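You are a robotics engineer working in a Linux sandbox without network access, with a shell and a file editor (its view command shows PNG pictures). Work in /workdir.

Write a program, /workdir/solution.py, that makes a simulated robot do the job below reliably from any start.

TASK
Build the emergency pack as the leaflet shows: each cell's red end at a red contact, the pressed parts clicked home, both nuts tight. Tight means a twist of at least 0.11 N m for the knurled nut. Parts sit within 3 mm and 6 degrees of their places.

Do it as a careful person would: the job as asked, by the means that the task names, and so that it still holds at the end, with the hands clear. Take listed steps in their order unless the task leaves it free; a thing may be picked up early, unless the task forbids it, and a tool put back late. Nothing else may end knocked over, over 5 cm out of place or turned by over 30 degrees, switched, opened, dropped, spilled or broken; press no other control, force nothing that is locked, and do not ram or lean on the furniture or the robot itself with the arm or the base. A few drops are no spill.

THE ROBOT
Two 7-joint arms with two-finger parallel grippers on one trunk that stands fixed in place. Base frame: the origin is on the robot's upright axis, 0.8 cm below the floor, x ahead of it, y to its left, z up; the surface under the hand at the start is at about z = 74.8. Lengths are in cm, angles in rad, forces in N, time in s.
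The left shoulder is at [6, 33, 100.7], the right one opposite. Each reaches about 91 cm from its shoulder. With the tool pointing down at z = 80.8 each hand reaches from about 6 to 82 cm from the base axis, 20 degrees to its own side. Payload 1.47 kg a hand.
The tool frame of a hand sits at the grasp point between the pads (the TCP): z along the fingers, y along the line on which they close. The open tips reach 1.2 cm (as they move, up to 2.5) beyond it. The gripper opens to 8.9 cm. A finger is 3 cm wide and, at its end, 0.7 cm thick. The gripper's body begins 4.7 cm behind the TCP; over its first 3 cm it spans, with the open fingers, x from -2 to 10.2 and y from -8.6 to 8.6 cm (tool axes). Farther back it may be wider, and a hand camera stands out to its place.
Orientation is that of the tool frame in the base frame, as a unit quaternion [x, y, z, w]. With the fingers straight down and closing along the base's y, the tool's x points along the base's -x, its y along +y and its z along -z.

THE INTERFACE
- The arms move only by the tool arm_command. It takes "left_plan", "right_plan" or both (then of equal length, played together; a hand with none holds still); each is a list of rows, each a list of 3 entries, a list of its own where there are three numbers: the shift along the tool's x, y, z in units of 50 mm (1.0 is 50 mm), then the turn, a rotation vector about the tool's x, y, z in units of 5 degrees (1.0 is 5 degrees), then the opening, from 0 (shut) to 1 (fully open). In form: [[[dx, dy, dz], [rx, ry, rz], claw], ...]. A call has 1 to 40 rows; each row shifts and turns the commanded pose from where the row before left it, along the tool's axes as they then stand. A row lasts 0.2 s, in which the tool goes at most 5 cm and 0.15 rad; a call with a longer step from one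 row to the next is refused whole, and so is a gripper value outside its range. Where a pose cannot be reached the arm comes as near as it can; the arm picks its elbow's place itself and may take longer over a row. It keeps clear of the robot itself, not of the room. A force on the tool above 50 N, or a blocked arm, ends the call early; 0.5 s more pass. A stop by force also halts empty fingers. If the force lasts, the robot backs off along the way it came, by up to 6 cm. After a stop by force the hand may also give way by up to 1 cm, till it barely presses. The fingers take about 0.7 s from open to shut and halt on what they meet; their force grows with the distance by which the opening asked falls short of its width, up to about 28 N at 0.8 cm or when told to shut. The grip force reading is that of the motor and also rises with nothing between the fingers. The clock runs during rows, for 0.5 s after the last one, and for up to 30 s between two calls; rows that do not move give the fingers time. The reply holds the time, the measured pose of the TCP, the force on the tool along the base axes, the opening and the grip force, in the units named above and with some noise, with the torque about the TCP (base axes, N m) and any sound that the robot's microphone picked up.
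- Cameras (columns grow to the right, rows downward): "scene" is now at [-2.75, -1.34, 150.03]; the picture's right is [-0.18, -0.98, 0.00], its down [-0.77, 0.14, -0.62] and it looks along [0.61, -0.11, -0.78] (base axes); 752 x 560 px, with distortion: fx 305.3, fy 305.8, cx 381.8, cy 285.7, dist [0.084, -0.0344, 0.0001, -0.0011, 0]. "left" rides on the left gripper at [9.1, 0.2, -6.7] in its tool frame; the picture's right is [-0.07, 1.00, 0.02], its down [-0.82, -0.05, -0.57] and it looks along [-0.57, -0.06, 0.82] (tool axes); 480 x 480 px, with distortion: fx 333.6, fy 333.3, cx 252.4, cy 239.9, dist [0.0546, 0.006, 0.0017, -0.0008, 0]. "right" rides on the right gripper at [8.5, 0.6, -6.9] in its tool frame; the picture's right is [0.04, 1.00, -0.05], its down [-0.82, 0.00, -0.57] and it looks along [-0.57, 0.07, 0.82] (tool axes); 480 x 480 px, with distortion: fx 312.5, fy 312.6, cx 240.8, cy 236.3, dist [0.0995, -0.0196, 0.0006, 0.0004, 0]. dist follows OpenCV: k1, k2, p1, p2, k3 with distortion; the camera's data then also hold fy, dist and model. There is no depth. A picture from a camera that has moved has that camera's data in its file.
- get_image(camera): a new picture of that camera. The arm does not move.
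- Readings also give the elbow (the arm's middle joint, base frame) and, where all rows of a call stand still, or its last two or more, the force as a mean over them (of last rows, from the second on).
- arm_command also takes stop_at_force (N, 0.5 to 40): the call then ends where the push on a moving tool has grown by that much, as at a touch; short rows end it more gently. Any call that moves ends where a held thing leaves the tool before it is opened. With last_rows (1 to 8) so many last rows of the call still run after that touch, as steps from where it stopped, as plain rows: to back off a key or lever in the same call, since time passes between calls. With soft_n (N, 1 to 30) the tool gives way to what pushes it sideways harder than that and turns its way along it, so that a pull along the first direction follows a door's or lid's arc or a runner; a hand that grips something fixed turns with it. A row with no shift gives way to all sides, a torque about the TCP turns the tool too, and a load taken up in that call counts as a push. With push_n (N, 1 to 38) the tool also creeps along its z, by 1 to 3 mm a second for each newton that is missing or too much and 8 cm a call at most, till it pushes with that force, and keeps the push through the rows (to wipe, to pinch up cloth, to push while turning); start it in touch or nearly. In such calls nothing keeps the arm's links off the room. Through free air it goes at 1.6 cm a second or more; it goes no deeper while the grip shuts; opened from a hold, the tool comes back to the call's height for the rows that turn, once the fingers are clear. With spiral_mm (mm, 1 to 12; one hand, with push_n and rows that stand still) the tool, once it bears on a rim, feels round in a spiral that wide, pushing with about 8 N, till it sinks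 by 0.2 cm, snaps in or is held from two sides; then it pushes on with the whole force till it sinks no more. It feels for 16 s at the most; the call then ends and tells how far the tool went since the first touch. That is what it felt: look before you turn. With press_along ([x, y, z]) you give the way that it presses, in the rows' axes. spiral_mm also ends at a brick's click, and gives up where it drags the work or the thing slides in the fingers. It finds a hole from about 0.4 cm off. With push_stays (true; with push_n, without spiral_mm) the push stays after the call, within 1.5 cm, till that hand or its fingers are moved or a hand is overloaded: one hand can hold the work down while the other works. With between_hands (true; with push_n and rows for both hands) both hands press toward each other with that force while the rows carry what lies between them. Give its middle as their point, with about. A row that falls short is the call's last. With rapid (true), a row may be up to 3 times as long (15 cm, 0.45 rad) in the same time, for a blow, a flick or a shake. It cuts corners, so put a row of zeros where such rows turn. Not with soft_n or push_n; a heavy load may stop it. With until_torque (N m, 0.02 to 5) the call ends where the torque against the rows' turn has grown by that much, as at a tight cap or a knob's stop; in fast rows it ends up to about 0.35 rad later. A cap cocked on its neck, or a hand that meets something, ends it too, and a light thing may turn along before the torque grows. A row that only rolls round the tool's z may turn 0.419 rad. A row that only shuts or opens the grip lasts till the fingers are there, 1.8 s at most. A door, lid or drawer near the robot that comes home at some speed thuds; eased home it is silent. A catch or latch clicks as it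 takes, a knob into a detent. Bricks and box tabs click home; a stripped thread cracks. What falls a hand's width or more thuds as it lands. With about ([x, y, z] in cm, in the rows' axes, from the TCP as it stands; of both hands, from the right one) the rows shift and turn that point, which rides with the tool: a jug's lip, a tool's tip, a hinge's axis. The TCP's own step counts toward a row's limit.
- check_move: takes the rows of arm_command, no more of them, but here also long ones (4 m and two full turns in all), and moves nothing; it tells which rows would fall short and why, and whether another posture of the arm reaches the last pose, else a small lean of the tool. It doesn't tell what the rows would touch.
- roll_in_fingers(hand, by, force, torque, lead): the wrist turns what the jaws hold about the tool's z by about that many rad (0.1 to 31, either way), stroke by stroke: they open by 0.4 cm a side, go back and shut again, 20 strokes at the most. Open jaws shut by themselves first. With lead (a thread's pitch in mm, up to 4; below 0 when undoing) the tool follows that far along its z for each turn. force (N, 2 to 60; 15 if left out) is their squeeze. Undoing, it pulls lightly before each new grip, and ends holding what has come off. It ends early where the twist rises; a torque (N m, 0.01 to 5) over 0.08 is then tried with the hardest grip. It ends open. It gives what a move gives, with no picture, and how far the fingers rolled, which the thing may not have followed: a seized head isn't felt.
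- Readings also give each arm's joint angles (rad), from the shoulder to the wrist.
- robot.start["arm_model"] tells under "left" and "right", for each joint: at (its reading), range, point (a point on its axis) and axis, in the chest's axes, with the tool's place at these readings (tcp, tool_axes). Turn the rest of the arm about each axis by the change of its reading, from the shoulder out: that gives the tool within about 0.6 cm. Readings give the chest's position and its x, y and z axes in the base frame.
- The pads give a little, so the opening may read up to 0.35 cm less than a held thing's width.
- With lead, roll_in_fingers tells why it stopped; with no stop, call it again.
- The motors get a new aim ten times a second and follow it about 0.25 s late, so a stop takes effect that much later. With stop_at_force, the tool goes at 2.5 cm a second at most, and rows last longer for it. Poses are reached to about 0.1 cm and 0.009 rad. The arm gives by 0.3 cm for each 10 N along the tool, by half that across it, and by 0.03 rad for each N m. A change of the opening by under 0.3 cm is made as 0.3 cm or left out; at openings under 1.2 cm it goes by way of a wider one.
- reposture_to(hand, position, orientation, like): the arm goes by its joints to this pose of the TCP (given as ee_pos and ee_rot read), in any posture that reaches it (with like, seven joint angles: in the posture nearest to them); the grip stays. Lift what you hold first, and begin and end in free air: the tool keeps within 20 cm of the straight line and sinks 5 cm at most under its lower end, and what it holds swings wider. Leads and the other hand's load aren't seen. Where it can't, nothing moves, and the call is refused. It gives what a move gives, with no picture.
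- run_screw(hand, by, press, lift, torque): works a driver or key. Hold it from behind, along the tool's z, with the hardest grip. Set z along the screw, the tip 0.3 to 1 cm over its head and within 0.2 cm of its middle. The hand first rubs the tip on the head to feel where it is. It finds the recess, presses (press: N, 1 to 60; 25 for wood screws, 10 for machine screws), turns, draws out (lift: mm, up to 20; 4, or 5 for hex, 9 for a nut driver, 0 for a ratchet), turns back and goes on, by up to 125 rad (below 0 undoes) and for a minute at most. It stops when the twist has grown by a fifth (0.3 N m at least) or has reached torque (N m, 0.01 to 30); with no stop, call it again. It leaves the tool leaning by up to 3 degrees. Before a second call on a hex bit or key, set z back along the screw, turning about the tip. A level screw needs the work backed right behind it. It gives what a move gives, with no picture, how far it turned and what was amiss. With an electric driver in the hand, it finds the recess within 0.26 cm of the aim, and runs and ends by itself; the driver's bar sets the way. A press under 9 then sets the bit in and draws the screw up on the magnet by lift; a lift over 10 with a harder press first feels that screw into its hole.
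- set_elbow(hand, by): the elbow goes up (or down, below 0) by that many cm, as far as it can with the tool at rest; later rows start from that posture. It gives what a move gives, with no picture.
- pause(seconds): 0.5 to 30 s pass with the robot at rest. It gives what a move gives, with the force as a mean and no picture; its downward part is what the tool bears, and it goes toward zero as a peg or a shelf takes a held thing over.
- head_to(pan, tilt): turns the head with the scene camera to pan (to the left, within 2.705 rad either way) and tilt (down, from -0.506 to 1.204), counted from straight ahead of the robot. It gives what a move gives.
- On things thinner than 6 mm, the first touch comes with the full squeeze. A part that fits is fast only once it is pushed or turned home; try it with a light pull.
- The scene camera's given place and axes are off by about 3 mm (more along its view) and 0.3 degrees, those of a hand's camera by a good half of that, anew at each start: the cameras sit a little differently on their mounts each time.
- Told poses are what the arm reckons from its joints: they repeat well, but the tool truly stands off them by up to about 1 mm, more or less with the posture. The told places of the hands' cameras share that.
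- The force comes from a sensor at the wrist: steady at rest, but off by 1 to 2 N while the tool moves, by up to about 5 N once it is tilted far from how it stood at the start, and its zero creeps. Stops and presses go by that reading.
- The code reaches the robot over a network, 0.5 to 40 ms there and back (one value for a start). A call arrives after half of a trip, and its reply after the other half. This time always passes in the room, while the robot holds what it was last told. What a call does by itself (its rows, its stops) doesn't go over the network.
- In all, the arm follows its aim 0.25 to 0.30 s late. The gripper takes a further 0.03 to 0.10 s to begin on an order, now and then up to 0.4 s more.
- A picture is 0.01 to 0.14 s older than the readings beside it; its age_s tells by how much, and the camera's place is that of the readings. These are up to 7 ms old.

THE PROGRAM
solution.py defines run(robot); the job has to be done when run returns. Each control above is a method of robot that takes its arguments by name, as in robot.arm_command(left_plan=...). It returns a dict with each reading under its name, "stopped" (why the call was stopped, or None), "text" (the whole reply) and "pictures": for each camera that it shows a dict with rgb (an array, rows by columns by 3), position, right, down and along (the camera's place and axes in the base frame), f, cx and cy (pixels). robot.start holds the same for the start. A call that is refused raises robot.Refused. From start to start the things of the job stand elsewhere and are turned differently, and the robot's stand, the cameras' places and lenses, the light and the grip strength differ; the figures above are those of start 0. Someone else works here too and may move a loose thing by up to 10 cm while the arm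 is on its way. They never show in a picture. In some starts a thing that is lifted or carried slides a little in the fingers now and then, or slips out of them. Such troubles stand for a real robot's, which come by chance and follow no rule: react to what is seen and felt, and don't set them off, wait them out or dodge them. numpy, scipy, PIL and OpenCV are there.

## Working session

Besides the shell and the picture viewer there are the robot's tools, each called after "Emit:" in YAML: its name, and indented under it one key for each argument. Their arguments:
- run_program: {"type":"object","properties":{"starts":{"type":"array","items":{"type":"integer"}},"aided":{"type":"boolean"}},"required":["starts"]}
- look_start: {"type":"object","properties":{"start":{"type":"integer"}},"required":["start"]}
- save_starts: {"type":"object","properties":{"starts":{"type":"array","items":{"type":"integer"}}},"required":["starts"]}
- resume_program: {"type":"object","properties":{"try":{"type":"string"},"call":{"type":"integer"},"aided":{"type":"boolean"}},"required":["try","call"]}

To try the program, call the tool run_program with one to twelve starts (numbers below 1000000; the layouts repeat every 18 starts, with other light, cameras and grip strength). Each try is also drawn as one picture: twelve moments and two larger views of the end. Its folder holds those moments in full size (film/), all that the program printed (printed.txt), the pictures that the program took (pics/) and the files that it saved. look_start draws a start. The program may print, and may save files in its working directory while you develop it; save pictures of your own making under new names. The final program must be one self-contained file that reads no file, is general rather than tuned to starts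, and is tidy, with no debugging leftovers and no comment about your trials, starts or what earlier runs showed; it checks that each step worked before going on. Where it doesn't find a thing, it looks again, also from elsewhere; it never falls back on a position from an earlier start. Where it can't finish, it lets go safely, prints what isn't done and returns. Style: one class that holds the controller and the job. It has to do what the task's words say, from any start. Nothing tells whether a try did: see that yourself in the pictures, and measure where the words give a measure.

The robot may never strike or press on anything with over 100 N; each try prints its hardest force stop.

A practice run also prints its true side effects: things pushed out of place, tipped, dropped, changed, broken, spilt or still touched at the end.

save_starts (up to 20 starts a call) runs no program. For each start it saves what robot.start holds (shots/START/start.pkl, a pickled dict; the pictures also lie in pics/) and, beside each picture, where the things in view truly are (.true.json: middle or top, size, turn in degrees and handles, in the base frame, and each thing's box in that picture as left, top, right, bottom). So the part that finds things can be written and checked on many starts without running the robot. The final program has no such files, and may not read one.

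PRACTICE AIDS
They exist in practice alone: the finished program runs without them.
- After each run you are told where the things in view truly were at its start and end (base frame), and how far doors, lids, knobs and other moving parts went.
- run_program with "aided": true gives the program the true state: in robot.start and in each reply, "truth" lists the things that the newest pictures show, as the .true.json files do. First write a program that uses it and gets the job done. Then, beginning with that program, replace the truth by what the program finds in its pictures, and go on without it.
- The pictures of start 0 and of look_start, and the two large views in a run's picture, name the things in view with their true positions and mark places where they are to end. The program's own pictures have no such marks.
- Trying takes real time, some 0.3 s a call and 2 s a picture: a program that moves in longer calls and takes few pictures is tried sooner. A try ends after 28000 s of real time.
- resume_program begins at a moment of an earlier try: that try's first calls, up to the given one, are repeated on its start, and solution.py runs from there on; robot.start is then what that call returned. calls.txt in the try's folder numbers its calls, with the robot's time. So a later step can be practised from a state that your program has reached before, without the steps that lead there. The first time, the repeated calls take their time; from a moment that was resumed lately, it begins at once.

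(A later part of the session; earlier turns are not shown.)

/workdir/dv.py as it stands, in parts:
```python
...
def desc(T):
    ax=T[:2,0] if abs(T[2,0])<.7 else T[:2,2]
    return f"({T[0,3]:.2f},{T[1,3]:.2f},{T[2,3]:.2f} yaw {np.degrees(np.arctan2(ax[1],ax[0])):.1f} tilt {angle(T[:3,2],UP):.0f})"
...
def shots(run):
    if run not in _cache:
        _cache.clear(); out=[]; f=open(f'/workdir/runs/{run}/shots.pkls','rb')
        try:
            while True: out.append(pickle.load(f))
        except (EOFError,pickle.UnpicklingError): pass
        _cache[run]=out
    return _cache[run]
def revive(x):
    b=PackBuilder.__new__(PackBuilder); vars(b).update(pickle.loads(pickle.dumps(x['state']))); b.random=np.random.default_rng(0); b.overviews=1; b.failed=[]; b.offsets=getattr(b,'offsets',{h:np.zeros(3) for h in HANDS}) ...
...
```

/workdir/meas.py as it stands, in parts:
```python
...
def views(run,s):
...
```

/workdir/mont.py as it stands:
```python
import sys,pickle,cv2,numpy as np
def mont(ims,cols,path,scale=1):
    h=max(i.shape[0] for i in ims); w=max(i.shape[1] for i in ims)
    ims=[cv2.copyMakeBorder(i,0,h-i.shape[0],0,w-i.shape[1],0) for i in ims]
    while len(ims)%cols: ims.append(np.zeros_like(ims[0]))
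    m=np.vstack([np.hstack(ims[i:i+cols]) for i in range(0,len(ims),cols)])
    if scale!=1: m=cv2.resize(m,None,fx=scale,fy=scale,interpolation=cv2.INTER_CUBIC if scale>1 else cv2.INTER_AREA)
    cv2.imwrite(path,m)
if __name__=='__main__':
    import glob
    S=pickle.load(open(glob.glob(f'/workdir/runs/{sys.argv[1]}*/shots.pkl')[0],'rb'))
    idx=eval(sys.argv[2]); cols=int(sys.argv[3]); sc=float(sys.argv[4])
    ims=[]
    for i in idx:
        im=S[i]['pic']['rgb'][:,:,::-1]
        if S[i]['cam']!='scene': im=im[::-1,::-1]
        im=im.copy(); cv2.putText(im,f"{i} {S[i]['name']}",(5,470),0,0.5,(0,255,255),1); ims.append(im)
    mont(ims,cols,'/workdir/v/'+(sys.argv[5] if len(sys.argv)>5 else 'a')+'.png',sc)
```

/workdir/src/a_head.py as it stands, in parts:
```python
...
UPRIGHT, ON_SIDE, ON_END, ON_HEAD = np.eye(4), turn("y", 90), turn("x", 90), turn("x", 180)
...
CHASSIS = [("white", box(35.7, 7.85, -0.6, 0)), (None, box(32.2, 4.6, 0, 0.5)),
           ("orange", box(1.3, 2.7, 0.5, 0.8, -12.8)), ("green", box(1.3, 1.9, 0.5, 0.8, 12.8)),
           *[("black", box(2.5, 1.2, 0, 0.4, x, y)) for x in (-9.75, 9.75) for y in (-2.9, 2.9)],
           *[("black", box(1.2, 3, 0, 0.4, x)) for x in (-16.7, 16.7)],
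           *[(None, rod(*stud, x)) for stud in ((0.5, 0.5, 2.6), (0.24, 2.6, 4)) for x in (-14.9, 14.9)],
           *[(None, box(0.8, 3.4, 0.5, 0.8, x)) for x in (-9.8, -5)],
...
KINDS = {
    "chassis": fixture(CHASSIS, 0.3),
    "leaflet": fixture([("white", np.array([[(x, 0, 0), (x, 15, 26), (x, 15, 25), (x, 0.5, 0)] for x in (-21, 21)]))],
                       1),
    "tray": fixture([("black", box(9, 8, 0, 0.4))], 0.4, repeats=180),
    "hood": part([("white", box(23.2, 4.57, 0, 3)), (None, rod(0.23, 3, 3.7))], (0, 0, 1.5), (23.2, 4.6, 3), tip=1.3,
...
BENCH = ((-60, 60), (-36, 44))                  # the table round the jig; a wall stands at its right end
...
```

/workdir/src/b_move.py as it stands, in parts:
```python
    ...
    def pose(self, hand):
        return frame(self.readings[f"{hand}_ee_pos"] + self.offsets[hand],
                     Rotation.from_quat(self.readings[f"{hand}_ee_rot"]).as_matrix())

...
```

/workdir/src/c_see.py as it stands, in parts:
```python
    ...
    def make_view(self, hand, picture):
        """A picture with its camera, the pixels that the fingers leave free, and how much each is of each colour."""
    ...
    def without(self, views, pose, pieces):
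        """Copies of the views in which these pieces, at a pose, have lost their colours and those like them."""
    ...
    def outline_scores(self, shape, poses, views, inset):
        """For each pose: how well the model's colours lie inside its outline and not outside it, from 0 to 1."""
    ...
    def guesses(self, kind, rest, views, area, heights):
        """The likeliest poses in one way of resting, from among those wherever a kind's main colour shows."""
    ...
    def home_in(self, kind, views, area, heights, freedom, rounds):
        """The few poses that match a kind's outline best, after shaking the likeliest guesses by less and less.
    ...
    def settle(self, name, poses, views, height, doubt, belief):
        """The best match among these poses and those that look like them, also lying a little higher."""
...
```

```bash
cd /workdir && cat src/d_plan.py
```

```text
    # ------------------------------------------------------------------------------------------------------ planning

    def stance(self, hand, tool, width, gape, obstacles):
        """The posture for a grip of that width, if the hand can come down there with its fingers that much wider."""
        points = np.r_[hand_points(round(width + gape, 1)), hand_points(round(width + 0.5, 1))]
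        posture = self.posture(hand, tool) if distance(obstacles, carry(tool, points)).min() > 0.15 else None
        if posture is None or self.posture(hand, shift(z=HOVER + 1) @ tool, posture) is None:
            return None
        failures = sum(plan.hand == hand and near(plan.source @ plan.grip, tool, 3, 20) for plan in self.failed)
        return posture if failures < 2 and self.clearance(hand, posture, points[:1], obstacles) > 0.15 else None

    def seat_grips(self, thing, seat):
        """The grips from above with which a thing can be put in its seat, each with its hand and posture there."""
        kind, goal, obstacles = KINDS[thing.name], self.chassis @ seat, self.obstacles(thing, pack=False)
        reach = {hand: norm(self.outward(hand, goal)) for hand in HANDS}
        for hand, side in product([hand for hand in HANDS if reach[hand] <= max(69, min(reach.values()))], (0, 180)):
            grip = shift(*kind.hold[:2], kind.tip + tip_depth(kind.size[1])) @ turn("z", side) @ DOWN
            if (posture := self.stance(hand, goal @ grip, kind.size[1], 1, obstacles)) is not None:
                yield hand, grip, posture

    def plan_mounting(self, thing, seat):
        """How one hand can take a thing from above straight to its seat, or None."""
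        kind, obstacles, plans = KINDS[thing.name], self.obstacles(thing), []
        if angle(thing.pose[:3, 2], UP) > 2 or thing.pose[2, 3] > self.table + 1.6:
            return None
        for (hand, grip, end), spin, gape in product(self.seat_grips(thing, seat), range(0, 360, kind.repeats or 30), GAPES):
            source = thing.pose @ turn("z", spin)
            start = self.stance(hand, source @ grip, kind.size[1], gape, obstacles)
            if start is not None:
                cost = (abs(start - end).max() + 3 * min(abs(start - self.joints(hand)).max(), 0.7) - 3 * gape
                        + 0.15 * norm(self.outward(hand, self.chassis @ seat)))
                plans.append(Record(thing=thing, hand=hand, source=source, grip=grip, width=kind.size[1], gape=gape,
                                    seat=seat, cost=cost))
        return min(plans, key=lambda plan: plan.cost, default=None)

    @staticmethod
    def pad_place(heights, floor):
        """Where on the pads the middle of a part is held best, as across, depth from the tips and firmness.

        heights: for each lean of the tool in which the part is on the table, how high its middle is then.
        """
        across, depth = np.linspace(-1.5, 1.5, 61), 0.6
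        for lean, height in heights.items():
            sine, cosine = -np.sin(np.radians(lean)), np.cos(np.radians(lean))
            depth = np.minimum(depth, (height - floor - 1.55 * abs(sine) + across * sine) / cosine)
        firmness = np.minimum(depth, 1.55 - abs(across)) - 0.01 * abs(across)
        return across[firmness.argmax()], depth[firmness.argmax()], firmness.max()

    def grips(self, thing):
        """Ways to hold a thing to carry it, or to roll it a quarter turn toward upright, each with its cost."""
        kind = KINDS[thing.name]
        low, high = kind.model.points.min(0), kind.model.points.max(0)
        hold, size = (kind.hold, kind.size) if thing.pose[2, 2] > 0.7 else ((low + high) / 2, high - low)
        source = levelled(thing.pose, hold)
        for spin, roll in product(np.arange(0, 360, 7.5), (0, -90, 90)):
            local = inv(stand(source, hold) @ turn("z", spin)) @ source
            skew = 0 if kind.repeats == 0 and abs(source[2, 2]) > 0.5 else abs((spin + 45) % 90 - 45)
            (length, width, _), gain = abs(local[:3, :3]) @ size, (turn("y", roll) @ local)[2, 2] - local[2, 2]
            if width > 7 or (roll and (skew or gain < 0.5)):
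                continue
            heights = {tilt: -lowest(kind.model, turn("y", tilt) @ local) for tilt in (0, TIPPING * roll)}
            for lean, floor in product(LEANS, (0.12, 0.4, 0.8, 1.1)):
                across, depth, firmness = self.pad_place({lean + tilt: heights[tilt] for tilt in heights}, floor)
                if abs(lean + TIPPING * roll) > max(LEANS) + 1 or firmness < -0.1:
                    continue
                grip = inv(local) @ turn("y", lean) @ DOWN @ shift(-across, 0, depth - tip_depth(width))
                for slide, gape in product((0, -0.17, 0.17, -0.33, 0.33) if length > 6.4 else (0,), GAPES):
                    yield Record(thing=thing, source=source, local=local, grip=shift(slide * kind.size[0]) @ grip,
                                 width=width, gape=gape, roll=roll, seat=None, way=(spin, lean, slide),
                                 cost=abs(lean) / 100 + np.sqrt(skew) / 6 + abs(slide) + floor / 10 - firmness
                                 - 2 * gain - 0.4 * gape)

    def free_spots(self, thing, seat):
        """Places on the table with room round them and in straight reach of a hand that also reaches the seat."""
        hand = min(HANDS, key=lambda hand: norm(self.outward(hand, self.chassis @ seat)))
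        spots = carry(self.chassis, list(product(range(-30, 31, 3), range(-28, -5, 3), [0])))
        spots[:, 2] = self.table
        room = distance(self.obstacles(thing, floor=-9), spots + 0.3 * UP) - KINDS[thing.name].size.min() / 2
        reach = norm((spots - self.arms[hand].points[0])[:, :2], axis=1)
        cost = norm(spots[:, :2] - (46, 0), axis=1) - 5 * np.minimum(room, 6) + self.random.uniform(0, 4, len(spots))
        return [spots[k] for k in np.argsort(cost) if room[k] > 2.5 and 38 < reach[k] < 67]

    def plan_moving(self, thing, seat):
        """How a hand can put a thing on a free spot, tipping it toward upright on the way if it can, or None."""
        shape, obstacles, spots = KINDS[thing.name].model, self.obstacles(thing), self.free_spots(thing, seat)
        plans, beyond_reach = [Record(**vars(grip), hand=hand) for grip in self.grips(thing) for hand in HANDS], set()
        for plan in plans:
            there = np.allclose(self.arms[plan.hand].aim[:3, :3], (plan.source @ plan.grip)[:3, :3], atol=0.12)
            plan.cost += 0.001 * norm(self.outward(plan.hand, plan.source)) - 0.15 * there
        for plan in sorted(plans, key=lambda plan: plan.cost):
            tool, open_hand = plan.source @ plan.grip, hand_points(round(plan.width + plan.gape, 1))
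            if (plan.hand, plan.way) in beyond_reach or self.posture(plan.hand, tool) is None:
                beyond_reach.add((plan.hand, plan.way))
            elif distance(shape.body, carry(plan.grip, open_hand)).min() > 0.1:
                start = self.stance(plan.hand, tool, plan.width, plan.gape, obstacles)
                if start is not None and any(self.plan_landing(plan, start, spot, obstacles) for spot in spots[:25]):
                    return plan
        return None

    def plan_landing(self, plan, start, spot, obstacles):
        """Adds to a plan the pose in which the thing is let go at the spot and that in which it ends, if there is one."""
        kind, things, options = KINDS[plan.thing.name], self.obstacles(plan.thing, floor=-9), []
        for yaw in range(0, 360, 30):
            goal, result = (self.resting(kind, frame(spot) @ turn("z", yaw) @ turn("y", tilt) @ plan.local)
                            for tilt in (TIPPING * plan.roll, plan.roll))
            if (room := distance(things, carry(goal, kind.model.points[:100])).min()) > 2:
                end = self.stance(plan.hand, goal @ plan.grip, plan.width, GAPES[0], obstacles)
                options += [] if end is None else [(norm(end - start) - 0.5 * min(room, 5), goal, result)]
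        if options:
            _, plan.goal, plan.result = min(options, key=lambda option: option[0])
        return bool(options)

    def plan_clearing(self, thing, seat, place, possible):
        """How to move off the loose part near a place that keeps something from being possible, or None."""
        loose = self.loose
        others = sorted((other for other in loose if other is not thing),
                        key=lambda other: distance(KINDS[other.name].model.body, carry(inv(other.pose) @ place, [UP]))[0])
        for count in range(min(3, len(others)) + 1):
            self.loose = others[count:]
            found, self.loose = possible(), loose
            if found:
                return self.plan_moving(others[count - 1], seat) if count else None
        return None

    def plan(self, thing, seat):
        """The next move on a thing's way to its seat."""
        plan = (self.plan_mounting(thing, seat)
                or self.plan_clearing(thing, seat, self.chassis @ seat, lambda: any(self.seat_grips(thing, seat)))
                or self.plan_moving(thing, seat)
                or self.plan_clearing(thing, seat, thing.pose, lambda: self.plan_moving(thing, seat)))
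        if plan is None:
            self.failed = []
            self.forget(thing)
            raise RuntimeError("no hand can take it where it lies")
        return plan

    def resting(self, kind, pose):
        return shift(z=self.table - lowest(kind.model, pose)) @ pose
```

```bash
cd /workdir && cat src/e_job.py
```

```text
    # ----------------------------------------------------------------------------------------------------- the bench

    def overview(self):
        """Views of the whole bench from high up; from other places each time."""
        views, self.overviews = [], self.overviews + 1
        for hand, y in SURVEY_LINES:
            aside = frame(self.random.uniform((-4, -2, -3), (1, 7, 0)) * (self.overviews > 1))
            for x, lean in ((62, 0), (66, 35)):
                self.travel(hand, aside @ shift(x, y, 108) @ turn("y", -lean) @ turn("z", 180) @ DOWN)
                if self.arms[hand].claw < 1:
                    self.set_fingers(hand, FULL_OPENING)
                views.append(self.look(hand))
        return views

    def learn_bench(self):
        """Sets up the cameras and finds the jig, the leaflet, the tray and the parts."""
        starts = {hand: self.make_view(hand, self.robot.start["pictures"][hand]) for hand in HANDS}
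        for hand in reversed(HANDS):
            self.swing(hand, np.r_[self.posture(hand, PARKED[hand])[:6], self.joints(hand)[6]])
        for _ in range(3):
            views = self.overview()
            for hand in HANDS:
                self.calibrate(hand, [view for view in views[1::2] if view.hand == hand] + [starts[hand]])
                self.arms[hand].gains = None
            views = [self.make_view(view.hand, view.picture) for view in views]
            chassis = self.find("chassis", views, (np.eye(4), ((40, 85), (-35, 35))), ROUGH_TABLE_HEIGHT, doubt=1)
            if chassis.score < FOUND:
                continue
            self.chassis, self.table = chassis.pose, chassis.pose[2, 3] - JIG_HEIGHT
            plain = self.without(views, self.chassis, CHASSIS)
            leaflet, tray = (self.find(name, plain, (self.chassis, BENCH), self.table) for name in ("leaflet", "tray"))
            if leaflet.score > FOUND:
                self.leaflet, self.tray = leaflet, tray if tray.score > FOUND else None
                self.align_hands()
                return self.find_parts(views)
        raise RuntimeError("the jig and the leaflet were not found")

    def align_hands(self):
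        """Takes the table's height, and how far the hands disagree about places, from close views of the jig."""
        places = {}
        for hand, x, side in (("left", -6, 0), ("right", 6, 180)):
            hover = self.chassis @ shift(x, 0, 10) @ turn("z", side) @ DOWN
            outward = self.outward(hand, hover)
            self.sight_pack(hand, frame(outward * min(68 / norm(outward) - 1, 0)) @ hover, doubt=0.3)
            places[hand] = self.chassis[:3, 3].copy()
        self.chassis[:3, 3] = sum(places.values()) / 2
        self.table = self.chassis[2, 3] - JIG_HEIGHT
        for hand, arm in self.arms.items():
            self.offsets[hand] = self.chassis[:3, 3] - places[hand]
            arm.aim = frame(self.offsets[hand]) @ arm.aim

    def blank(self, views, things):
        """The views without the pack, the leaflet and these things."""
        views = self.without(views, self.chassis, self.pack_pieces())
        views = self.without(views, self.leaflet.pose, [("print", solid) for _, solid in KINDS["leaflet"].model.pieces])
        for thing in filter(None, things):
            views = self.without(views, thing.pose, KINDS[thing.name].model.pieces)
        return views

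    def find_parts(self, views):
        """Finds the parts that are still to be mounted, passing over doubtful matches that have led to nothing."""
        misleading = [plan.thing for plan in self.failed if plan.thing.score < SURE]
        views, self.loose = self.blank(views, [self.tray, *misleading]), []
        for name in sorted((name for name, _ in STEPS[len(self.mounted):]), key=SEARCH_ORDER.index):
            thing = self.find_part(name, views, (self.chassis, BENCH), SURE)
            if thing.score > FOUND:
                self.loose.append(thing)
                views = self.without(views, thing.pose, KINDS[name].model.pieces)

    def two_views(self, hand, hover, offsets):
        """Looks from beside a pose, at the first of these offsets that has room, then from the pose itself."""
        views, room, posture = [], self.free_air(hand), self.posture(hand, hover)
        for ahead, aside in offsets:
            pose = frame(ahead * np.cross(UP, hover[:3, 1]) + aside * hover[:3, 1] + UP) @ hover
            other = self.posture(hand, pose, posture)
            if other is not None and room(other) > 1 and (posture is None or abs(other - posture).max() < 1):
                self.travel(hand, pose)
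                views.append(self.look(hand))
                break
        self.travel(hand, hover)
        return [*views, self.look(hand)]

    def sight_pack(self, hand, hover, doubt=0.003):
        """Hovers over the chassis and finds it anew, as this hand has it before it; returns the view from there."""
        load = self.arms[hand].load
        aside = 6 + (KINDS[load.thing.name].size[0] / 6 if load else 0)
        aside = np.copysign(aside, carry(inv(hover), self.arms[hand].aim[:3, 3])[1])
        views = self.two_views(hand, hover, ((0, aside), (0, -aside)))
        whole_view = Record(**vars(views[-1]))
        for view, (_, solid) in product(views, KINDS[load.thing.name].model.pieces if load else ()):
            view.free = view.free & ~self.shadow(view, carry(view.tool @ inv(load.grip), solid), 6)
        resting = shift(z=self.table + JIG_HEIGHT - self.chassis[2, 3]) @ self.chassis
        pose, support = self.refine_widely(model(self.pack_pieces(), 0.3), resting, views, (0.3, 0.3, doubt, 0.01, 0.01, 0.5))
        if support < 0.3:
            raise RuntimeError("the chassis is not seen where it was")
        self.chassis = levelled(pose, np.zeros(3))
        return whole_view

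    def inspect(self, plan):
        """Hovers over a planned grip and takes the thing's pose from close by."""
        thing, kind, hover = plan.thing, KINDS[plan.thing.name], shift(z=HOVER) @ plan.source @ plan.grip
        self.set_fingers(plan.hand, plan.width + plan.gape)
        views = self.two_views(plan.hand, hover, ((max(kind.size[0] / 2 - 6.2, -5), 0), *AROUND))
        views = self.blank(views, [other for other in self.loose if other is not thing])
        for span in (3, 12):
            area = frame(carry(thing.pose, kind.hold)), [(-span, span)] * 2
            seen = self.find_part(thing.name, views, area, 0.8, belief=thing.pose)
            if seen.score > SURE:
                thing.pose, thing.score = seen.pose, seen.score
                return
        self.forget(thing)
        raise RuntimeError("it is not where it was seen")

    # ------------------------------------------------------------------------------------------------------ handling

    def take(self, plan):
        """Comes down round a thing and shuts the fingers on it."""
        hand, arm, tool = plan.hand, self.arms[plan.hand], plan.source @ plan.grip
        arm.claw = min((plan.width + plan.gape) / FULL_OPENING, 1.0)
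        self.glide(hand, shift(z=HOVER - 1) @ tool)
        if self.feel(hand, tool, step=0.25, force=4):
            if arm.aim[2, 3] > tool[2, 3] + 0.3:
                raise RuntimeError("the fingers met something on their way down")
            self.glide(hand, shift(z=0.1) @ arm.aim)
        self.set_fingers(hand, 0)
        least = KINDS[plan.thing.name].size.min() if plan.seat is None else plan.width
        if not least - 0.35 < self.opening(hand) < plan.width + 0.25:
            self.set_fingers(hand, max(self.opening(hand), plan.width) + 1)
            raise RuntimeError("the fingers did not close on it")
        x, _, z = carry(inv(tool), self.pose(hand)[:3, 3])
        plan.grip, arm.load = plan.grip @ shift(x, 0, z), plan

    def rise(self, hand, height=HOVER):
        self.glide(hand, shift(z=height) @ self.arms[hand].aim, step=1.0)

    def let_go(self, hand, gape):
        self.arms[hand].load = None
        self.set_fingers(hand, self.opening(hand) + gape)
        self.rise(hand)

    def set_down(self, plan, goal, result):
        """Lowers the held thing toward a pose till it touches, and leaves it there."""
        tool = goal @ plan.grip
        self.travel(plan.hand, shift(z=HOVER) @ tool)
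        if not self.feel(plan.hand, shift(z=0.8) @ tool, step=0.3, force=4):
            self.feel(plan.hand, shift(z=-0.8) @ tool)
        plan.thing.pose = result
        self.let_go(plan.hand, GAPES[0])

    def in_hand(self, plan, view, expected):
        """The pose of the held thing in the frame of the tool, or None if it is not near the expected one."""
        kind = KINDS[plan.thing.name]
        x, _, z = carry(expected, kind.hold) - self.arms[plan.hand].camera_mount[:3, 3]
        along_sight = view.tool @ turn("y", np.degrees(np.arctan2(x, z)))
        pose, support = self.refine(kind.model, view.tool @ expected, [view], (0.3, 0.03, 0.005, 0.3, 2, 0.3),
                                    axes=along_sight[:3, :3], reaches=(8, 6, 4, 3, 2, 2))
        return inv(view.tool) @ pose if support > 0.3 else None

    def mount(self, plan):
        """Carries the part just gripped to its seat and makes it fast there."""
        hand, kind = plan.hand, KINDS[plan.thing.name]
        taken = self.in_hand(plan, self.look(hand), inv(plan.grip))
        if taken is None or not near(taken, inv(plan.grip), 0.3, 7, kind.hold):
            self.let_go(hand, plan.gape)
            raise RuntimeError("it does not lie in the fingers as planned")
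        self.rise(hand)
        view = self.sight_pack(hand, shift(z=max(kind.lead + 1.5, 3.8)) @ self.chassis @ plan.seat @ plan.grip)
        held = self.in_hand(plan, view, taken)
        if held is None or norm(carry(held - taken, kind.model.points), axis=1).mean() > 0.11:
            raise RuntimeError("it slid in the fingers")
        clicks = self.clicks
        self.insert(plan)
        tight = plan.thing.name == "nut" and self.tighten(hand)
        if kind.push and self.clicks == clicks:
            self.press(hand, self.chassis @ plan.seat @ plan.grip, kind.push)
        plan.thing.pose = self.chassis @ plan.seat
        self.let_go(hand, 1)
        if kind.push == FIRM_PUSH and self.clicks == clicks:
            self.press_with_tips(plan)
            if self.clicks == clicks:
                raise RuntimeError("it did not click home")
        if plan.thing.name == "nut" and not tight:
            raise RuntimeError("it did not come tight")
        if not self.seen_seated(plan):
            if not tight and self.clicks == clicks:
                raise RuntimeError("it is not seen in its seat")
            print(f"{plan.thing.name}: it is fast, but not clearly seen in its seat")

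    def insert(self, plan):
        """Lowers the held part into its seat; where it is caught on the way, it is tried a little to each side."""
        hand, kind = plan.hand, KINDS[plan.thing.name]
        for x, y in PROBES:
            home = self.chassis @ plan.seat @ shift(x, y) @ plan.grip
            self.glide(hand, shift(z=kind.lead) @ home, step=0.7, still=1)
            touched = self.feel(hand, shift(z=-0.5) @ home)
            if not touched:
                break
            if self.pose(hand)[2, 3] < home[2, 3] + kind.seated:
                return
            self.rise(hand, 0.4)
        raise RuntimeError("it does not find its way into its seat")

    def press(self, hand, home, most):
        """Pushes down by small steps, giving way to the sides, till a click or that force; then takes the load off."""
        arm, clicks, outward = self.arms[hand], self.clicks, self.outward(hand, home)
        touch = arm.aim
        for _ in range(30):
            force = self.force(hand)
            if force[2] > (10 if self.clicks > clicks else most) or self.pose(hand)[2, 3] < home[2, 3] - 0.35:
                break
            step = 0.2 if force[2] < most - 5 else 0.1
            self.glide(hand, frame(0.02 * force * [1, 1, 0] - step * (UP + 0.35 * outward / norm(outward))) @ arm.aim, still=2)
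        self.glide(hand, shift(z=self.pose(hand)[2, 3] - touch[2, 3]) @ touch, step=0.4)

    def press_with_tips(self, plan):
        """Presses a part home from above, where the grip was too weak for it."""
        hand, kind = plan.hand, KINDS[plan.thing.name]
        opening = 2 if plan.thing.name == "hood" else 0
        top = self.chassis @ plan.seat @ frame(kind.hold + UP * (kind.size[2] / 2 + tip_depth(opening)))
        homes = [top @ turn("z", yaw) @ DOWN for yaw in (-90, 90, 0, 180)]
        obstacles = self.obstacles(plan.thing, pack=False)
        home = next((home for home in homes if self.stance(hand, home, opening, 0, obstacles) is not None), None)
        if home is None:
            raise RuntimeError("there is no room to press it home")
        self.set_fingers(hand, opening)
        self.travel(hand, shift(z=HOVER) @ home)
        if not self.feel(hand, shift(z=kind.seated + 0.3) @ home, step=0.3, force=4):
            self.feel(hand, shift(z=-0.4) @ home)
            self.press(hand, home, kind.push)
        self.rise(hand)

    def tighten(self, hand):
        """Runs the held nut down its stud till the twist is there; undoes it again if it jams on the way."""
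        self.arms[hand].load, rolled = None, 0
        for _ in range(6):
            stopped = self.order(hand, None, self.robot.roll_in_fingers, hand=hand, by=25, force=30, torque=NUT_TWIST,
                                 lead=NUT_PITCH)
            rolled += self.readings["fingers rolled"]
            if stopped and "torque asked for" in stopped:
                if rolled / (2 * np.pi) * NUT_PITCH > 0.75 * NUT_THREAD:
                    return True
                self.order(hand, None, self.robot.roll_in_fingers, hand=hand, by=-rolled - 2, force=40, lead=-NUT_PITCH)
                break
        return False

    def seen_seated(self, plan):
        shape, view, seat = KINDS[plan.thing.name].model, self.look(plan.hand), self.chassis @ plan.seat
        pose, support = self.refine_widely(shape, seat, [view], (0.3, 0.3, 0.03, 0.1, 0.1, 4))
        return support > 0.3 and near(pose, seat, 0.3, 6)

    # ------------------------------------------------------------------------------------------------------- the job

    def choose(self, name):
        """The loose part for a step; of two alike, one that fell on the pack, else the left one, as the seats go."""
        if len(self.loose) + len(self.mounted) < len(STEPS):
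            self.find_parts(self.overview())
        things = [thing for thing in self.loose if thing.name == name]
        if not things:
            self.failed = []
            raise RuntimeError("it is not to be seen on the bench")
        pack = body([carry(self.chassis, solid) for _, solid in self.pack_pieces()])
        return max(things, key=lambda thing: (distance(pack, thing.pose[None, :3, 3])[0] < 1, thing.pose[1, 3]))

    def bring_home(self, thing, seat):
        """Looks at a thing and moves it, as often as it takes to have it in its seat."""
        plan = self.plan(thing, seat)
        try:
            for _ in range(10):
                self.inspect(plan)
                plan = self.plan(thing, seat)
                if near(self.arms[plan.hand].aim, shift(z=HOVER) @ plan.source @ plan.grip, 1.6, 16):
                    self.take(plan)
                    if plan.seat is not None:
                        return self.mount(plan)
                    self.rise(plan.hand)
                    self.set_down(plan, plan.goal, plan.result)
                    plan = self.plan(thing, seat)
            raise RuntimeError("it does not come to lie so that it can be mounted")
        except RuntimeError:
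            self.failed.append(plan)
            raise

    def free_hands(self):
        """Lifts the hands off the work and puts back what they hold."""
        for hand, arm in self.arms.items():
            if arm.aim[2, 3] < self.table + 10:
                self.rise(hand, min(HOVER, self.table + 11 - arm.aim[2, 3]))
            if arm.load:
                self.set_down(arm.load, arm.load.source, arm.load.source)

    def do_step(self, name, seat):
        for _ in range(12):
            try:
                self.free_hands()
                thing = self.choose(name)
                self.bring_home(thing, seat)
            except (RuntimeError, self.robot.Refused) as trouble:
                print(f"{name}: {trouble}")
            else:
                self.forget(thing)
                self.mounted.append((name, seat))
                self.failed = []
                return
        raise RuntimeError(f"the {name} could not be mounted")

    def build(self):
        try:
            self.learn_bench()
            for name, seat in STEPS:
                self.do_step(name, seat)
            print("The pack is built.")
        except (RuntimeError, self.robot.Refused) as trouble:
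            print(f"Stopped: {trouble}. Not done: {', '.join(name for name, _ in STEPS[len(self.mounted):])}.")
        try:
            self.free_hands()
            for hand in sorted(HANDS, key=lambda hand: self.arms[hand].aim[2, 3]):
                self.travel(hand, PARKED[hand])
        except (RuntimeError, self.robot.Refused) as trouble:
            print(f"The hands could not be drawn back: {trouble}.")


def run(robot):
    PackBuilder(robot).build()
```

```bash
cd /workdir && cat dev/harness.py; echo ------; cat dv.py; echo ------; cat t1.py; echo -----; cat ed.py; echo ----; cat sm.py; ls runs | tail -40
```

```text
# ======== development harness ========
import pickle, time, os
np.set_printoptions(suppress=True, precision=2, linewidth=200)
TN={'chassis':'pack chassis','board':'charger board','fuse':'plug-in fuse','cell':'battery cell','hood':'long hood','button':'test button','cover':'end cover','nut':'knurled nut'}
def desc(T):
    if T is None: return 'None'
    ax=T[:2,0] if abs(T[2,0])<.7 else T[:2,2]
    return f"({T[0,3]:.2f},{T[1,3]:.2f},{T[2,3]:.2f} yaw {np.degrees(np.arctan2(ax[1],ax[0])):.1f} tilt {angle(T[:3,2],UP):.1f})"
class Dev(PackBuilder):
    def __init__(s,robot):
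        s.f=open('log.txt','w'); s.shots=open('shots.pkls','wb'); s.n=0; s.calls=0; s.truth=[]; s.what='survey'; s.t0=time.time(); s.worst=(99,)
        super().__init__(robot)
    def log(s,*a): print(f"{s.calls}/{s.n} t{s.readings.get('t',0):.0f}",*a,file=s.f,flush=True)
    def state(s): return dict(offsets=s.offsets,table=s.table,chassis=s.chassis,leaflet=s.leaflet,tray=s.tray,loose=s.loose,mounted=s.mounted,arms=s.arms,readings={k:v for k,v in s.readings.items() if k not in('pictures','truth')})
    def look(s,hand):
        r=s.robot.get_image(camera=hand); s.calls+=1; s.truth=r.get('truth') or []
        pickle.dump(dict(n=s.n,call=s.calls,what=s.what,hand=hand,pic=r['pictures'][hand],truth=s.truth,state=s.state()),s.shots); s.shots.flush(); s.n+=1
        return s.make_view(hand,r['pictures'][hand])
    def true(s,name,pose):
        ts=[t for t in s.truth if t['name']==TN.get(name,name)]
        if not ts: return 'no truth'
        Q=carry(pose,KINDS[name].model.points); P=(Q.max(0)+Q.min(0))/2; t=min(ts,key=lambda t:norm(t['centre']-P))
        return f"err {np.r_[(P-t['centre'])[:2],Q[:,2].min()-t['foot_top_z'][0]]} tyaw {t['yaw']} ttilt {t['tilt']}"
    def order(s,hand,aim,control,/,**k):
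        s.calls+=1
        try: return super().order(hand,aim,control,**k)
        except s.robot.Refused as e: s.calls-=1; aim=None; s.readings['text']=''; s.log('   | REFUSED',str(e)[:60],bool(s.arms[hand].load),s.joints(hand),np.array(k.get('like',[]))); raise
        finally:
            r=s.readings; extra=[l for l in r['text'].split('\n') if l and not l.startswith(('left_','right_','chest','head pan','t:','left joints','right joints','truth')) and 'changed by as much' not in l]
            if extra: s.log('   |',' / '.join(extra)[:300],s.force(hand),'w',s.opening(hand),'z %.2f'%s.pose(hand)[2,3])
            if s.leaflet is not None:
                q=s.joints(hand); e=carry(inv(s.chassis),r[hand+'_elbow'])
                if abs(q[2])>.6 or e[0]>47: s.log('   elbow',hand,q,e)
            if aim is not None and not r['stopped'] and s.what!='press' and not near(aim,s.pose(hand),.2,1.5): s.log('   OFF',hand,desc(inv(aim)@s.pose(hand)),s.joints(hand))
    def find_parts(s,views):
        super().find_parts(views); s.log('parts',' '.join(f"{t.name[:5]}{t.score:.2f}{t.pose[:2,3].round()}" for t in s.loose)); pickle.dump(s.state(),open(f'world{s.overviews}.pkl','wb'))
    def align_hands(s):
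        s.what='table'; super().align_hands(); s.log('table %.2f'%s.table,[round(t['foot_top_z'][0]-.6,2) for t in s.truth if t['name']=='pack chassis'],s.offsets['left'])
    def overview(s): s.what='survey'; return super().overview()
    def refine(s,*a,**k): s.last=super().refine(*a,**k); return s.last
    def judge(s,*a): r=super().judge(*a); s.judged=getattr(s,'judged',[])+[r]; return r
    def sight_pack(s,hand,*a,**k):
        old=s.chassis; r=super().sight_pack(hand,*a,**k)
        s.log('  pack',hand,'moved',desc(inv(old)@s.last[0]),'sup %.2f'%s.last[1]); return r
    def inspect(s,plan):
        s.what='inspect '+plan.thing.name; old=plan.thing.pose; s.judged=[]
        try: super().inspect(plan)
        finally: s.log(' inspect',plan.thing.name,plan.hand,desc(plan.thing.pose),'d %.1f'%norm((old-plan.thing.pose)[:3,3]),'sc',np.array([j.score for j in s.judged if j.pose is plan.thing.pose][:1] or [-max([j.score for j in s.judged],default=0)]),s.true(plan.thing.name,plan.thing.pose))
    def take(s,plan):
        s.what='take'; T=plan.source@plan.grip; g=plan.grip
        try: super().take(plan)
        finally: s.log(' take',plan.hand,'mount' if plan.seat is not None else f'move {np.array(plan.way)} roll {plan.roll} to {desc(plan.goal)}','gape',plan.gape,'w %.2f/%.2f'%(s.opening(plan.hand),plan.width),'g',s.readings[plan.hand+'_finger_force'],'off',(inv(g)@plan.grip)[:3,3],s.joints(plan.hand)[3:])
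    def in_hand(s,plan,view,expected):
        r=super().in_hand(plan,view,expected); P=inv(view.tool)@s.last[0]; h=KINDS[plan.thing.name].hold
        s.log('  held',plan.thing.name,'first' if s.what=='take' else 'second',carry(P,h)-carry(expected,h),np.degrees(rotation_vector(P[:3,:3]@expected[:3,:3].T)).round(1),'sup %.2f'%s.last[1],s.true(plan.thing.name,view.tool@inv(plan.grip))); s.what='seat '+plan.thing.name; return r
    def insert(s,plan):
        s.home=s.chassis@plan.seat@plan.grip; s.felt=[]
        try: super().insert(plan)
        finally: s.log('  insert',plan.thing.name,np.array(s.felt)); s.home=None
    def feel(s,hand,aim,*a,**k):
        r=super().feel(hand,aim,*a,**k)
        if getattr(s,'home',None) is not None: s.felt.append(s.pose(hand)[2,3]-s.home[2,3])
        elif r: s.log('   touch %.2f above aim'%(s.pose(hand)[2,3]-aim[2,3]),s.force(hand))
        return r
    def glide(s,hand,*a,**k):
        super().glide(hand,*a,**k)
        if s.what=='press': s.trace.append((s.force(hand),s.pose(hand)[2,3]))
    def press(s,hand,home,most):
        s.what='press'; s.trace=[(s.force(hand),s.pose(hand)[2,3])]; c=s.clicks
        try: super().press(hand,home,most)
        finally: s.what='check'; s.log('  press','click' if s.clicks>c else 'NOCLICK','peak',max((f for f,_ in s.trace),key=lambda f:f[2]),'z',np.array([z-home[2,3] for _,z in s.trace[-4:]]),'end',s.trace[-1][0],'n',len(s.trace))
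    def refine_widely(s,*a): s.last=super().refine_widely(*a); return s.last
    def seen_seated(s,plan):
        s.what='check '+plan.thing.name
        try: return super().seen_seated(plan)
        finally: s.log(' seat',plan.thing.name,desc(inv(s.chassis@plan.seat)@s.last[0]),'sup %.2f'%s.last[1],s.true(plan.thing.name,s.chassis@plan.seat))
    def bring_home(s,thing,seat):
        try: super().bring_home(thing,seat)
        except RuntimeError as e: s.log('TROUBLE',thing.name,e); raise
def run(robot):
    b=Dev(robot); b.build(); b.log('end',len(b.mounted),'real %.0f'%(time.time()-b.t0))
------
import pickle,sys,time,glob,json,numpy as np
exec(''.join(open(f).read() for f in sorted(glob.glob('/workdir/src/[a-z]_*.py'))))
from mont import mont
np.set_printoptions(suppress=True,precision=2,linewidth=170)
TN={'chassis':'pack chassis','board':'charger board','fuse':'plug-in fuse','cell':'battery cell','hood':'long hood','button':'test button','cover':'end cover','nut':'knurled nut'}
NT={v:k for k,v in TN.items()}
def builder(s): return PackBuilder(Record(start=pickle.load(open(f'/workdir/shots/{s}/start.pkl','rb'))))
def desc(T):
    ax=T[:2,0] if abs(T[2,0])<.7 else T[:2,2]
    return f"({T[0,3]:.2f},{T[1,3]:.2f},{T[2,3]:.2f} yaw {np.degrees(np.arctan2(ax[1],ax[0])):.1f} tilt {angle(T[:3,2],UP):.0f})"
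def overlay(b,V,items,sc=2,crop=None):
    im=cv2.resize((255*(V.image[:,:,::-1]/255)**0.75).astype(np.uint8),None,fx=sc,fy=sc,interpolation=cv2.INTER_CUBIC)
    for shape,pose in items:
        eye=carry(inv(pose),V.camera[:3,3]); a,c=(((eye-shape.points)*n).sum(1)>0 for n in shape.normals)
        i=np.flatnonzero(((a!=c)|(a&shape.sharp))&V.free[b.pixels(V,carry(pose,shape.points))]); i=i[~hidden(shape.body,shape.points[i],eye)]
        for u in b.project(V,carry(pose,shape.points[i])): cv2.circle(im,tuple(np.round(((u+.5)*sc-.5)*16).astype(int)),12,(0,255,255),-1,cv2.LINE_AA,4)
    if crop:
        u=b.project(V,carry(items[0][1],items[0][0].points.mean(0)))*sc; im=cv2.getRectSubPix(im,(crop,crop),(float(int(u[0])),float(int(u[1]))))
    return im
_cache={}
def shots(run):
    if run not in _cache:
        _cache.clear(); out=[]; f=open(f'/workdir/runs/{run}/shots.pkls','rb')
        try:
            while True: out.append(pickle.load(f))
        except (EOFError,pickle.UnpicklingError): pass
        _cache[run]=out
    return _cache[run]
def revive(x):
    b=PackBuilder.__new__(PackBuilder); vars(b).update(pickle.loads(pickle.dumps(x['state']))); b.random=np.random.default_rng(0); b.overviews=1; b.failed=[]; b.offsets=getattr(b,'offsets',{h:np.zeros(3) for h in HANDS}); return b
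def getview(x): return revive(x).make_view(x['hand'],x['pic'])
def show(run,idx,cols=4,sc=1,name='a',crop=(0,480,0,480)):
    ims=[]
    for i in idx:
        x=shots(run)[i]; im=(255*(x['pic']['rgb'][crop[0]:crop[1],crop[2]:crop[3],::-1]/255)**.8).astype(np.uint8).copy(); cv2.putText(im,f"{i} {x['what']}",(3,12),0,0.4,(0,255,255),1); ims.append(im)
    mont(ims,cols,f'/workdir/v/{name}.png',sc)
------
# replay of the survey
from dv import *
for run in sys.argv[1:]:
    S=shots(run); b=revive(S[min(10,len(S)-1)]); t0=time.time(); views=[]
    for x in S[:6]: b.readings=x['state']['readings']; views.append(b.make_view(x['hand'],x['pic']))
    c=b.find("chassis", views, (np.eye(4), ((40, 85), (-35, 35))), ROUGH_TABLE_HEIGHT, doubt=1)
    plain=b.without(views,b.chassis,CHASSIS); L,T=(b.find(n,plain,(b.chassis,BENCH),b.table) for n in ('leaflet','tray'))
    b.find_parts(views); tr=[t for x in S[:6] for t in x['truth']]; out=[]
    for th in b.loose:
        Q=carry(th.pose,KINDS[th.name].model.points); P=(Q.max(0)+Q.min(0))/2; t=min([t for t in tr if t['name']==TN.get(th.name,th.name)],key=lambda t:norm(t['centre']-P))
        e=norm(P-t['centre']); tl=angle(th.pose[:3,2],UP)
        if e>.8 or th.score<.62 or (abs(tl-t['tilt'])>10 and th.name!='cell'): out.append(f"{th.name[:4]} sc{th.score:.2f} e{e:.1f} t{tl:.0f}")
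    print(run,len(b.loose),'%.0fs'%(time.time()-t0),'ch %.2f %.1f leaf %.2f %.1f tray %.2f %.1f'%(c.score,norm((c.pose-b.chassis)[:3]),L.score,norm((L.pose-b.leaflet.pose)[:3]),T.score,norm((T.pose-b.tray.pose)[:3,3]) if b.tray else -1),*out,flush=True)
-----
def sub(path,old,new,count=1):
    p='/workdir/src/'+path if '/' not in path else path
    s=open(p).read(); assert s.count(old)>=1,('missing',old[:60]); assert count==0 or s.count(old)==count,('many',old[:60]); open(p,'w').write(s.replace(old,new))
def between(path,a,b,new):
    p='/workdir/src/'+path if '/' not in path else path
    s=open(p).read(); i=s.index(a); j=s.index(b,i+1) if b else len(s); open(p,'w').write(s[:i]+new+s[j:])
----
# compact summary of dev logs
import sys,re,glob
for f in sorted(sum([glob.glob(f'/workdir/runs/{a}*/log.txt') if '_' not in a else [f'/workdir/runs/{a}/log.txt'] for a in sys.argv[1:]],[])):
    out=[]; odd=[]
    for l in open(f):
        l=re.sub(r' +',' ',l.strip().replace('np.float64','')).replace('[ ','['); m=re.match(r'(\d+/\d+) t\d+ (\S+) ?(.*)',l)
        if not m: continue
        n,k,r=m.groups(); nums=lambda s:[float(x) for x in re.findall(r'-?\d+\.?\d*',s)]
        if k=='inspect':
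            out.append('i'); e=re.search(r'err \[(.*?)\]',r); sc=nums(r.split(' sc ')[1])[0]
            if sc<.7 or (e and max(map(abs,nums(e[1])))>.22): odd.append(l)
        elif k=='take': out.append(r[0].upper()+('' if 'mount' in r else '(%d,%d)'%(abs((nums(r)[0]+45)%90-45),nums(r)[1])))
        elif k=='insert': out.append(':'+r[:3]+(str(len(nums(r))) if len(nums(r))!=1 else ''))
        elif k=='press' and not out[-1].startswith(':cov'): out.append(('+' if r.startswith('click') else '-')+'%d'%nums(r)[2])
        elif k=='seat': out.append(' ')
        elif k=='held':
            v=nums(r)
            if max(map(abs,v[:3]))>(.15 if 'first' in r else .04) or v[6]<.4: odd.append(l[:95])
        elif k=='TROUBLE': out.append('!'); odd.append(l)
        elif k=='end': out.append(l)
        elif k=='parts':
            if r.count('[')!=12 and not out: odd.append(l)
            out.append('S ')
        elif k=='table':
            if len(nums(r))>1 and abs(nums(r)[0]-nums(r)[1])>.09: odd.append(l)
        elif k=='OFF' or (k=='elbow' and nums(r)[7]>47) or (k=='|' and not re.match(r'(heard: snap( \[|,? snap)|fingers rolled)',r)) or 'crack' in r: odd.append(l)
    print(f.split('/')[-2],''.join(out))
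    for l in odd[:14]: print('     ',l[:210])
006_start1
007_start0
007_start1
007_start10
007_start11
007_start2
007_start3
007_start4
007_start5
007_start6
007_start7
007_start8
007_start9
008_start5
009_start7
010_start7
011_start25
011_start7
012_start25
013_start25
014_start7
015_start7
016_start1
016_start11
016_start12
016_start2
017_start36
017_start39
017_start40
017_start41
017_start42
017_start44
017_start45
017_start46
017_start47
017_start49
017_start50
017_start51
018_start40
019_start40
```

```bash
cd /workdir && sed -n '/def outline_scores/,$p' src_017/c_see.py | sed -n '36,200p'; cat t11.py
```

```text
            total += weight
        return gain / total

    def guesses(self, kind, views, area, height):
        """Poses wherever a kind's main colour shows in the area, in each way it can lie and turned every way."""
        colour, solid = kind.model.pieces[0]
        middle, margin = solid.mean((0, 1)), kind.model.margin.max()
        origin, ranges = area
        grid = carry(origin, list(product(*(np.arange(low, high, 1.4 * margin) for low, high in ranges), [0])))
        poses = []
        for rest in kind.rests:
            grid[:, 2] = height + carry(rest, middle)[2] - carry(rest, kind.model.points)[:, 2].min()
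            shade, seen = np.zeros((2, len(grid)))
            for view in views:
                at = self.pixels(view, grid)
                shade += view.colours[(*at, COLOURS.index(colour))] * view.free[at]
                seen += view.free[at]
            shade /= seen + 0.1
            places = grid[[k for k in np.argsort(-shade)[:400] if shade[k] > 0.3]]
            span = np.radians(kind.repeats if abs(rest[2, 2]) > 0.5 else 360)
            yaws = np.linspace(0, span, int(span * np.ptp(solid, axis=(0, 1)).max() / 3 / margin) + 1, endpoint=False)
            poses.append(spun(np.repeat(places, len(yaws), 0), np.tile(yaws, len(places))) @ rest @ frame(-middle))
        return np.concatenate(poses)

    @staticmethod
    def alike(kind, pose, others, apart, degrees):
        """Which of the other poses show the same as this one, within a distance and an angle."""
        middle = kind.model.points.mean(0)
        same = norm(others[..., :3, :3] @ middle + others[..., :3, 3] - carry(pose, middle), axis=-1) < apart
        heading = others[..., :3, 0] @ pose[:3, 0]
        heading = {0: 1, 180: abs(heading), 360: heading}[kind.repeats]
        return same & (np.minimum(heading, others[..., :3, 2] @ pose[:3, 2]) > np.cos(np.radians(degrees)))

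    def best_few(self, kind, poses, scores, count, within):
        chosen, scores, least = [], scores.copy(), scores.max() - within
        while len(chosen) < count and scores.max() > least:
            chosen.append(scores.argmax())
            scores[self.alike(kind, poses[chosen[-1]], poses, 3 * kind.model.margin.max(), 35)] = -9
        return poses[chosen]

    def find(self, name, views, area, height, doubt=0.005, belief=None):
        """The best match of a kind on a surface of that height, or None. The area is a frame with x and y ranges."""
        kind = KINDS[name]
        shape, margin = kind.model, kind.model.margin.max()
        poses = self.guesses(kind, views, area, height)
        if not len(poses):
            return None
        batches = np.array_split(poses, len(poses) // 1500 + 1)
        scores = np.concatenate([self.outline_scores(shape, batch, views, 2) for batch in batches])
        poses = self.best_few(kind, poses, scores, 20, 0.3)
        middle, length, tries = shape.points.mean(0), np.ptp(shape.points, axis=0).max(), 50
        for spread in np.geomspace(0.6 * margin, 0.04, 4 + int(4 * margin)):
            noise = self.random.normal(size=(len(poses) * tries, 4)) * spread * [1, 1, doubt, 3 / length]
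            noise[::tries] = 0
            trials = np.repeat(poses, tries, 0)
            pivots = trials[:, :3, :3] @ middle + trials[:, :3, 3]
            trials[:, :3, 3] -= pivots
            trials = spun(pivots + noise[:, :3], noise[:, 3]) @ trials
            scores = self.outline_scores(shape, trials, views, 0.08 + 2 * spread).reshape(-1, tries)
            poses, scores = trials[np.arange(len(poses)) * tries + scores.argmax(1)], scores.max(1)

        def match(pose, above=0.0):
            sight = carry(pose, middle) - eye
            pose = frame(sight * (height + above - lowest(shape, pose)) / sight[2] * (doubt < 1)) @ pose
            thing = self.judge(name, *self.refine(shape, pose, views, (1, 1, doubt, 0.05, 0.05, 10)), views)
            thing.above = above
            thing.merit += 0.05 * (belief is not None and self.alike(kind, belief, thing.pose, 5, 30)) - 0.03 * (above > 0)
            return thing

        def best(things):
            return max(things, key=lambda thing: thing.merit)

        poses = self.best_few(kind, poses, scores, 8, 0.2)
        eye = min((view.camera[:3, 3] for view in views), key=lambda eye: norm(eye - poses[0, :3, 3]))
        thing = best(map(match, poses))
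        for _ in range(2):
            thing = best([thing, *(match(thing.pose, above) for above in (0, 0.25, 0.5, 0.8, 1.1, 1.5))])
            others = self.lookalikes(kind, thing.pose)
            scores = self.outline_scores(shape, others, views, 0.3)
            nudged = [shift(x, y) @ thing.pose for x, y in product((-0.15, 0.15), repeat=2)]
            thing = best([thing, *(match(pose, thing.above) for pose in [*others[scores > scores.max() - 0.3], *nudged])])
        return thing

    @staticmethod
    def lookalikes(kind, pose):
        """All ways in which a thing could lie with its middle and its edges where they are at this pose."""
        middle = kind.model.pieces[0][1].mean((0, 1))
        return np.array([stand(pose, middle) @ turn("z", yaw) @ rest @ frame(-middle)
                         for rest in kind.rests for yaw in (0, 90, 180, 270)])

    def judge(self, name, pose, support, views):
        """A thing at a pose, with a score from 0 to 1 for how well the views bear it out."""
        score = (self.outline_scores(KINDS[name].model, pose[None], views, 0.22)[0] + support) / 2
        marks = self.mark_score(KINDS[name], pose, views)
        return Record(name=name, pose=pose, score=score, merit=score + 0.2 * marks + 0.04 * pose[2, 2])

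from t4 import *
def prep(run,i):
    S=shots(run); x=S[i]; name=x['what'][8:]; b=revive(x); Vs=[getview(y) for y in S[i-1:i+1] if y['what']==x['what'] and x['call']-y['call']<4]
    th=min([t for t in b.loose if t.name==name],key=lambda t:norm((t.pose-b.arms[x['hand']].aim)[:2,3]))
    Vs=b.blank(Vs,[o for o in b.loose if o is not th]); area=frame(carry(th.pose,KINDS[name].hold)),[(-3,3)]*2
    return x,b,name,Vs,th,area
if __name__=='__main__':
  ims=[]
  for a in sys.argv[1:]:
    run,i=a.split(':'); x,b,name,Vs,th,area=prep(run,int(i))
    r=b.find(name,Vs,area,b.table,belief=th.pose); b.find=lambda *a,**k:None; f=b.find_part(name,Vs,area,.8)
    for m in (r,f):
        if m is None: continue
        t,e=truth_of(x,name,m.pose); print(a,desc(m.pose),'%.2f %.2f'%(m.score,m.merit),'outl %.2f'%b.outline_scores(KINDS[name].model,m.pose[None],Vs,.22)[0],e,t and (t['yaw'],t['tilt']))
        ims.append(overlay(b,Vs[0],[(KINDS[name].model,m.pose)],1.5,300))
  mont(ims,4,'v/a.png',1)
```

```bash
cd /workdir && cat > t13.py <<'E'
# leaflet replay
from dv import *
for run in sys.argv[1:]:
    S=shots(run); b=revive(S[min(10,len(S)-1)]); views=[]
    for x in S[:6]: b.readings=x['state']['readings']; views.append(b.make_view(x['hand'],x['pic']))
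    plain=b.without(views,b.chassis,CHASSIS); k=KINDS['leaflet']
    tr=[t for x in S[:6] for t in x['truth'] if 'leaf' in t['name']]
    print(run,'old',desc(b.leaflet.pose),'%.2f'%b.leaflet.score,'rel',desc(inv(b.chassis)@b.leaflet.pose),tr[:1] and (tr[0]['centre'],tr[0]['yaw']))
    for seed in range(2):
        b.random=np.random.default_rng(seed); t0=time.time()
        g=b.guesses(k,UPRIGHT,plain,(b.chassis,BENCH),[b.table])
        P=b.home_in(k,plain,(b.chassis,BENCH),[b.table],(1,1,.005,0,0,1),4)
        print('  guesses',len(g),'homed',[(desc(p),round(s,2)) for p,s in zip(P[:3],b.outline_scores(k.model,P,plain,.22))])
        L=b.settle('leaflet',P,plain,b.table,.005,None); print('  ->',desc(L.pose),'%.2f'%L.score,'outline old %.2f'%b.outline_scores(k.model,b.leaflet.pose[None],plain,.22)[0],'%.0fs'%(time.time()-t0))
E
OMP_NUM_THREADS=1 python3 t13.py 017_start39 017_start44 017_start36
```

```text
017_start39 old (87.96,-7.68,74.86 yaw -88.6 tilt 0) 0.44 rel (21.30,18.66,-0.61 yaw -4.2 tilt 0) ([97.2, 6.6, 88.1], -89.0)
  guesses 24 homed [('(87.83,-4.21,74.86 yaw -88.8 tilt 0)', np.float64(0.52)), ('(88.00,-12.35,74.87 yaw -88.8 tilt 0)', np.float64(0.46)), ('(101.73,-8.91,74.86 yaw 130.8 tilt 0)', np.float64(0.42))]
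  -> (87.89,-4.64,74.87 yaw -88.5 tilt 0) 0.49 outline old 0.49 3s
  guesses 24 homed [('(87.75,-0.06,74.86 yaw -88.6 tilt 0)', np.float64(0.56)), ('(87.91,-7.41,74.86 yaw -88.5 tilt 0)', np.float64(0.48)), ('(88.04,-12.36,74.85 yaw -88.6 tilt 0)', np.float64(0.46))]
  -> (87.78,-0.10,74.86 yaw -88.6 tilt 0) 0.50 outline old 0.49 3s
017_start44 old (84.91,-10.03,76.51 yaw -97.5 tilt 0) 0.75 rel (6.61,21.02,1.07 yaw -5.3 tilt 0) ([94.9, -11.2, 88.1], -98.0)
  guesses 24 homed [('(85.03,-12.79,74.84 yaw -97.8 tilt 0)', np.float64(0.58)), ('(84.02,-19.88,74.85 yaw -97.7 tilt 0)', np.float64(0.43)), ('(98.73,-20.61,74.85 yaw 123.9 tilt 0)', np.float64(0.3))]
  -> (84.10,-19.98,74.85 yaw -97.5 tilt 0) 0.49 outline old 0.80 2s
  guesses 24 homed [('(85.39,-9.77,74.85 yaw -97.9 tilt 0)', np.float64(0.86))]
  -> (85.22,-9.74,75.66 yaw -97.8 tilt 0) 0.86 outline old 0.80 2s
017_start36 old (80.74,-3.53,74.47 yaw -96.3 tilt 0) 0.71 rel (-3.49,21.91,-0.37 yaw -5.5 tilt 0) ([90.4, -4.7, 87.4], -96.0)
  guesses 1 homed [('(80.79,-3.51,74.24 yaw -95.9 tilt 0)', np.float64(0.78))]
  -> (80.76,-3.53,74.31 yaw -96.3 tilt 0) 0.73 outline old 0.78 2s
  guesses 1 homed [('(80.78,-3.50,74.23 yaw -95.9 tilt 0)', np.float64(0.78))]
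  -> (80.76,-3.53,74.31 yaw -96.3 tilt 0) 0.73 outline old 0.78 2s
```

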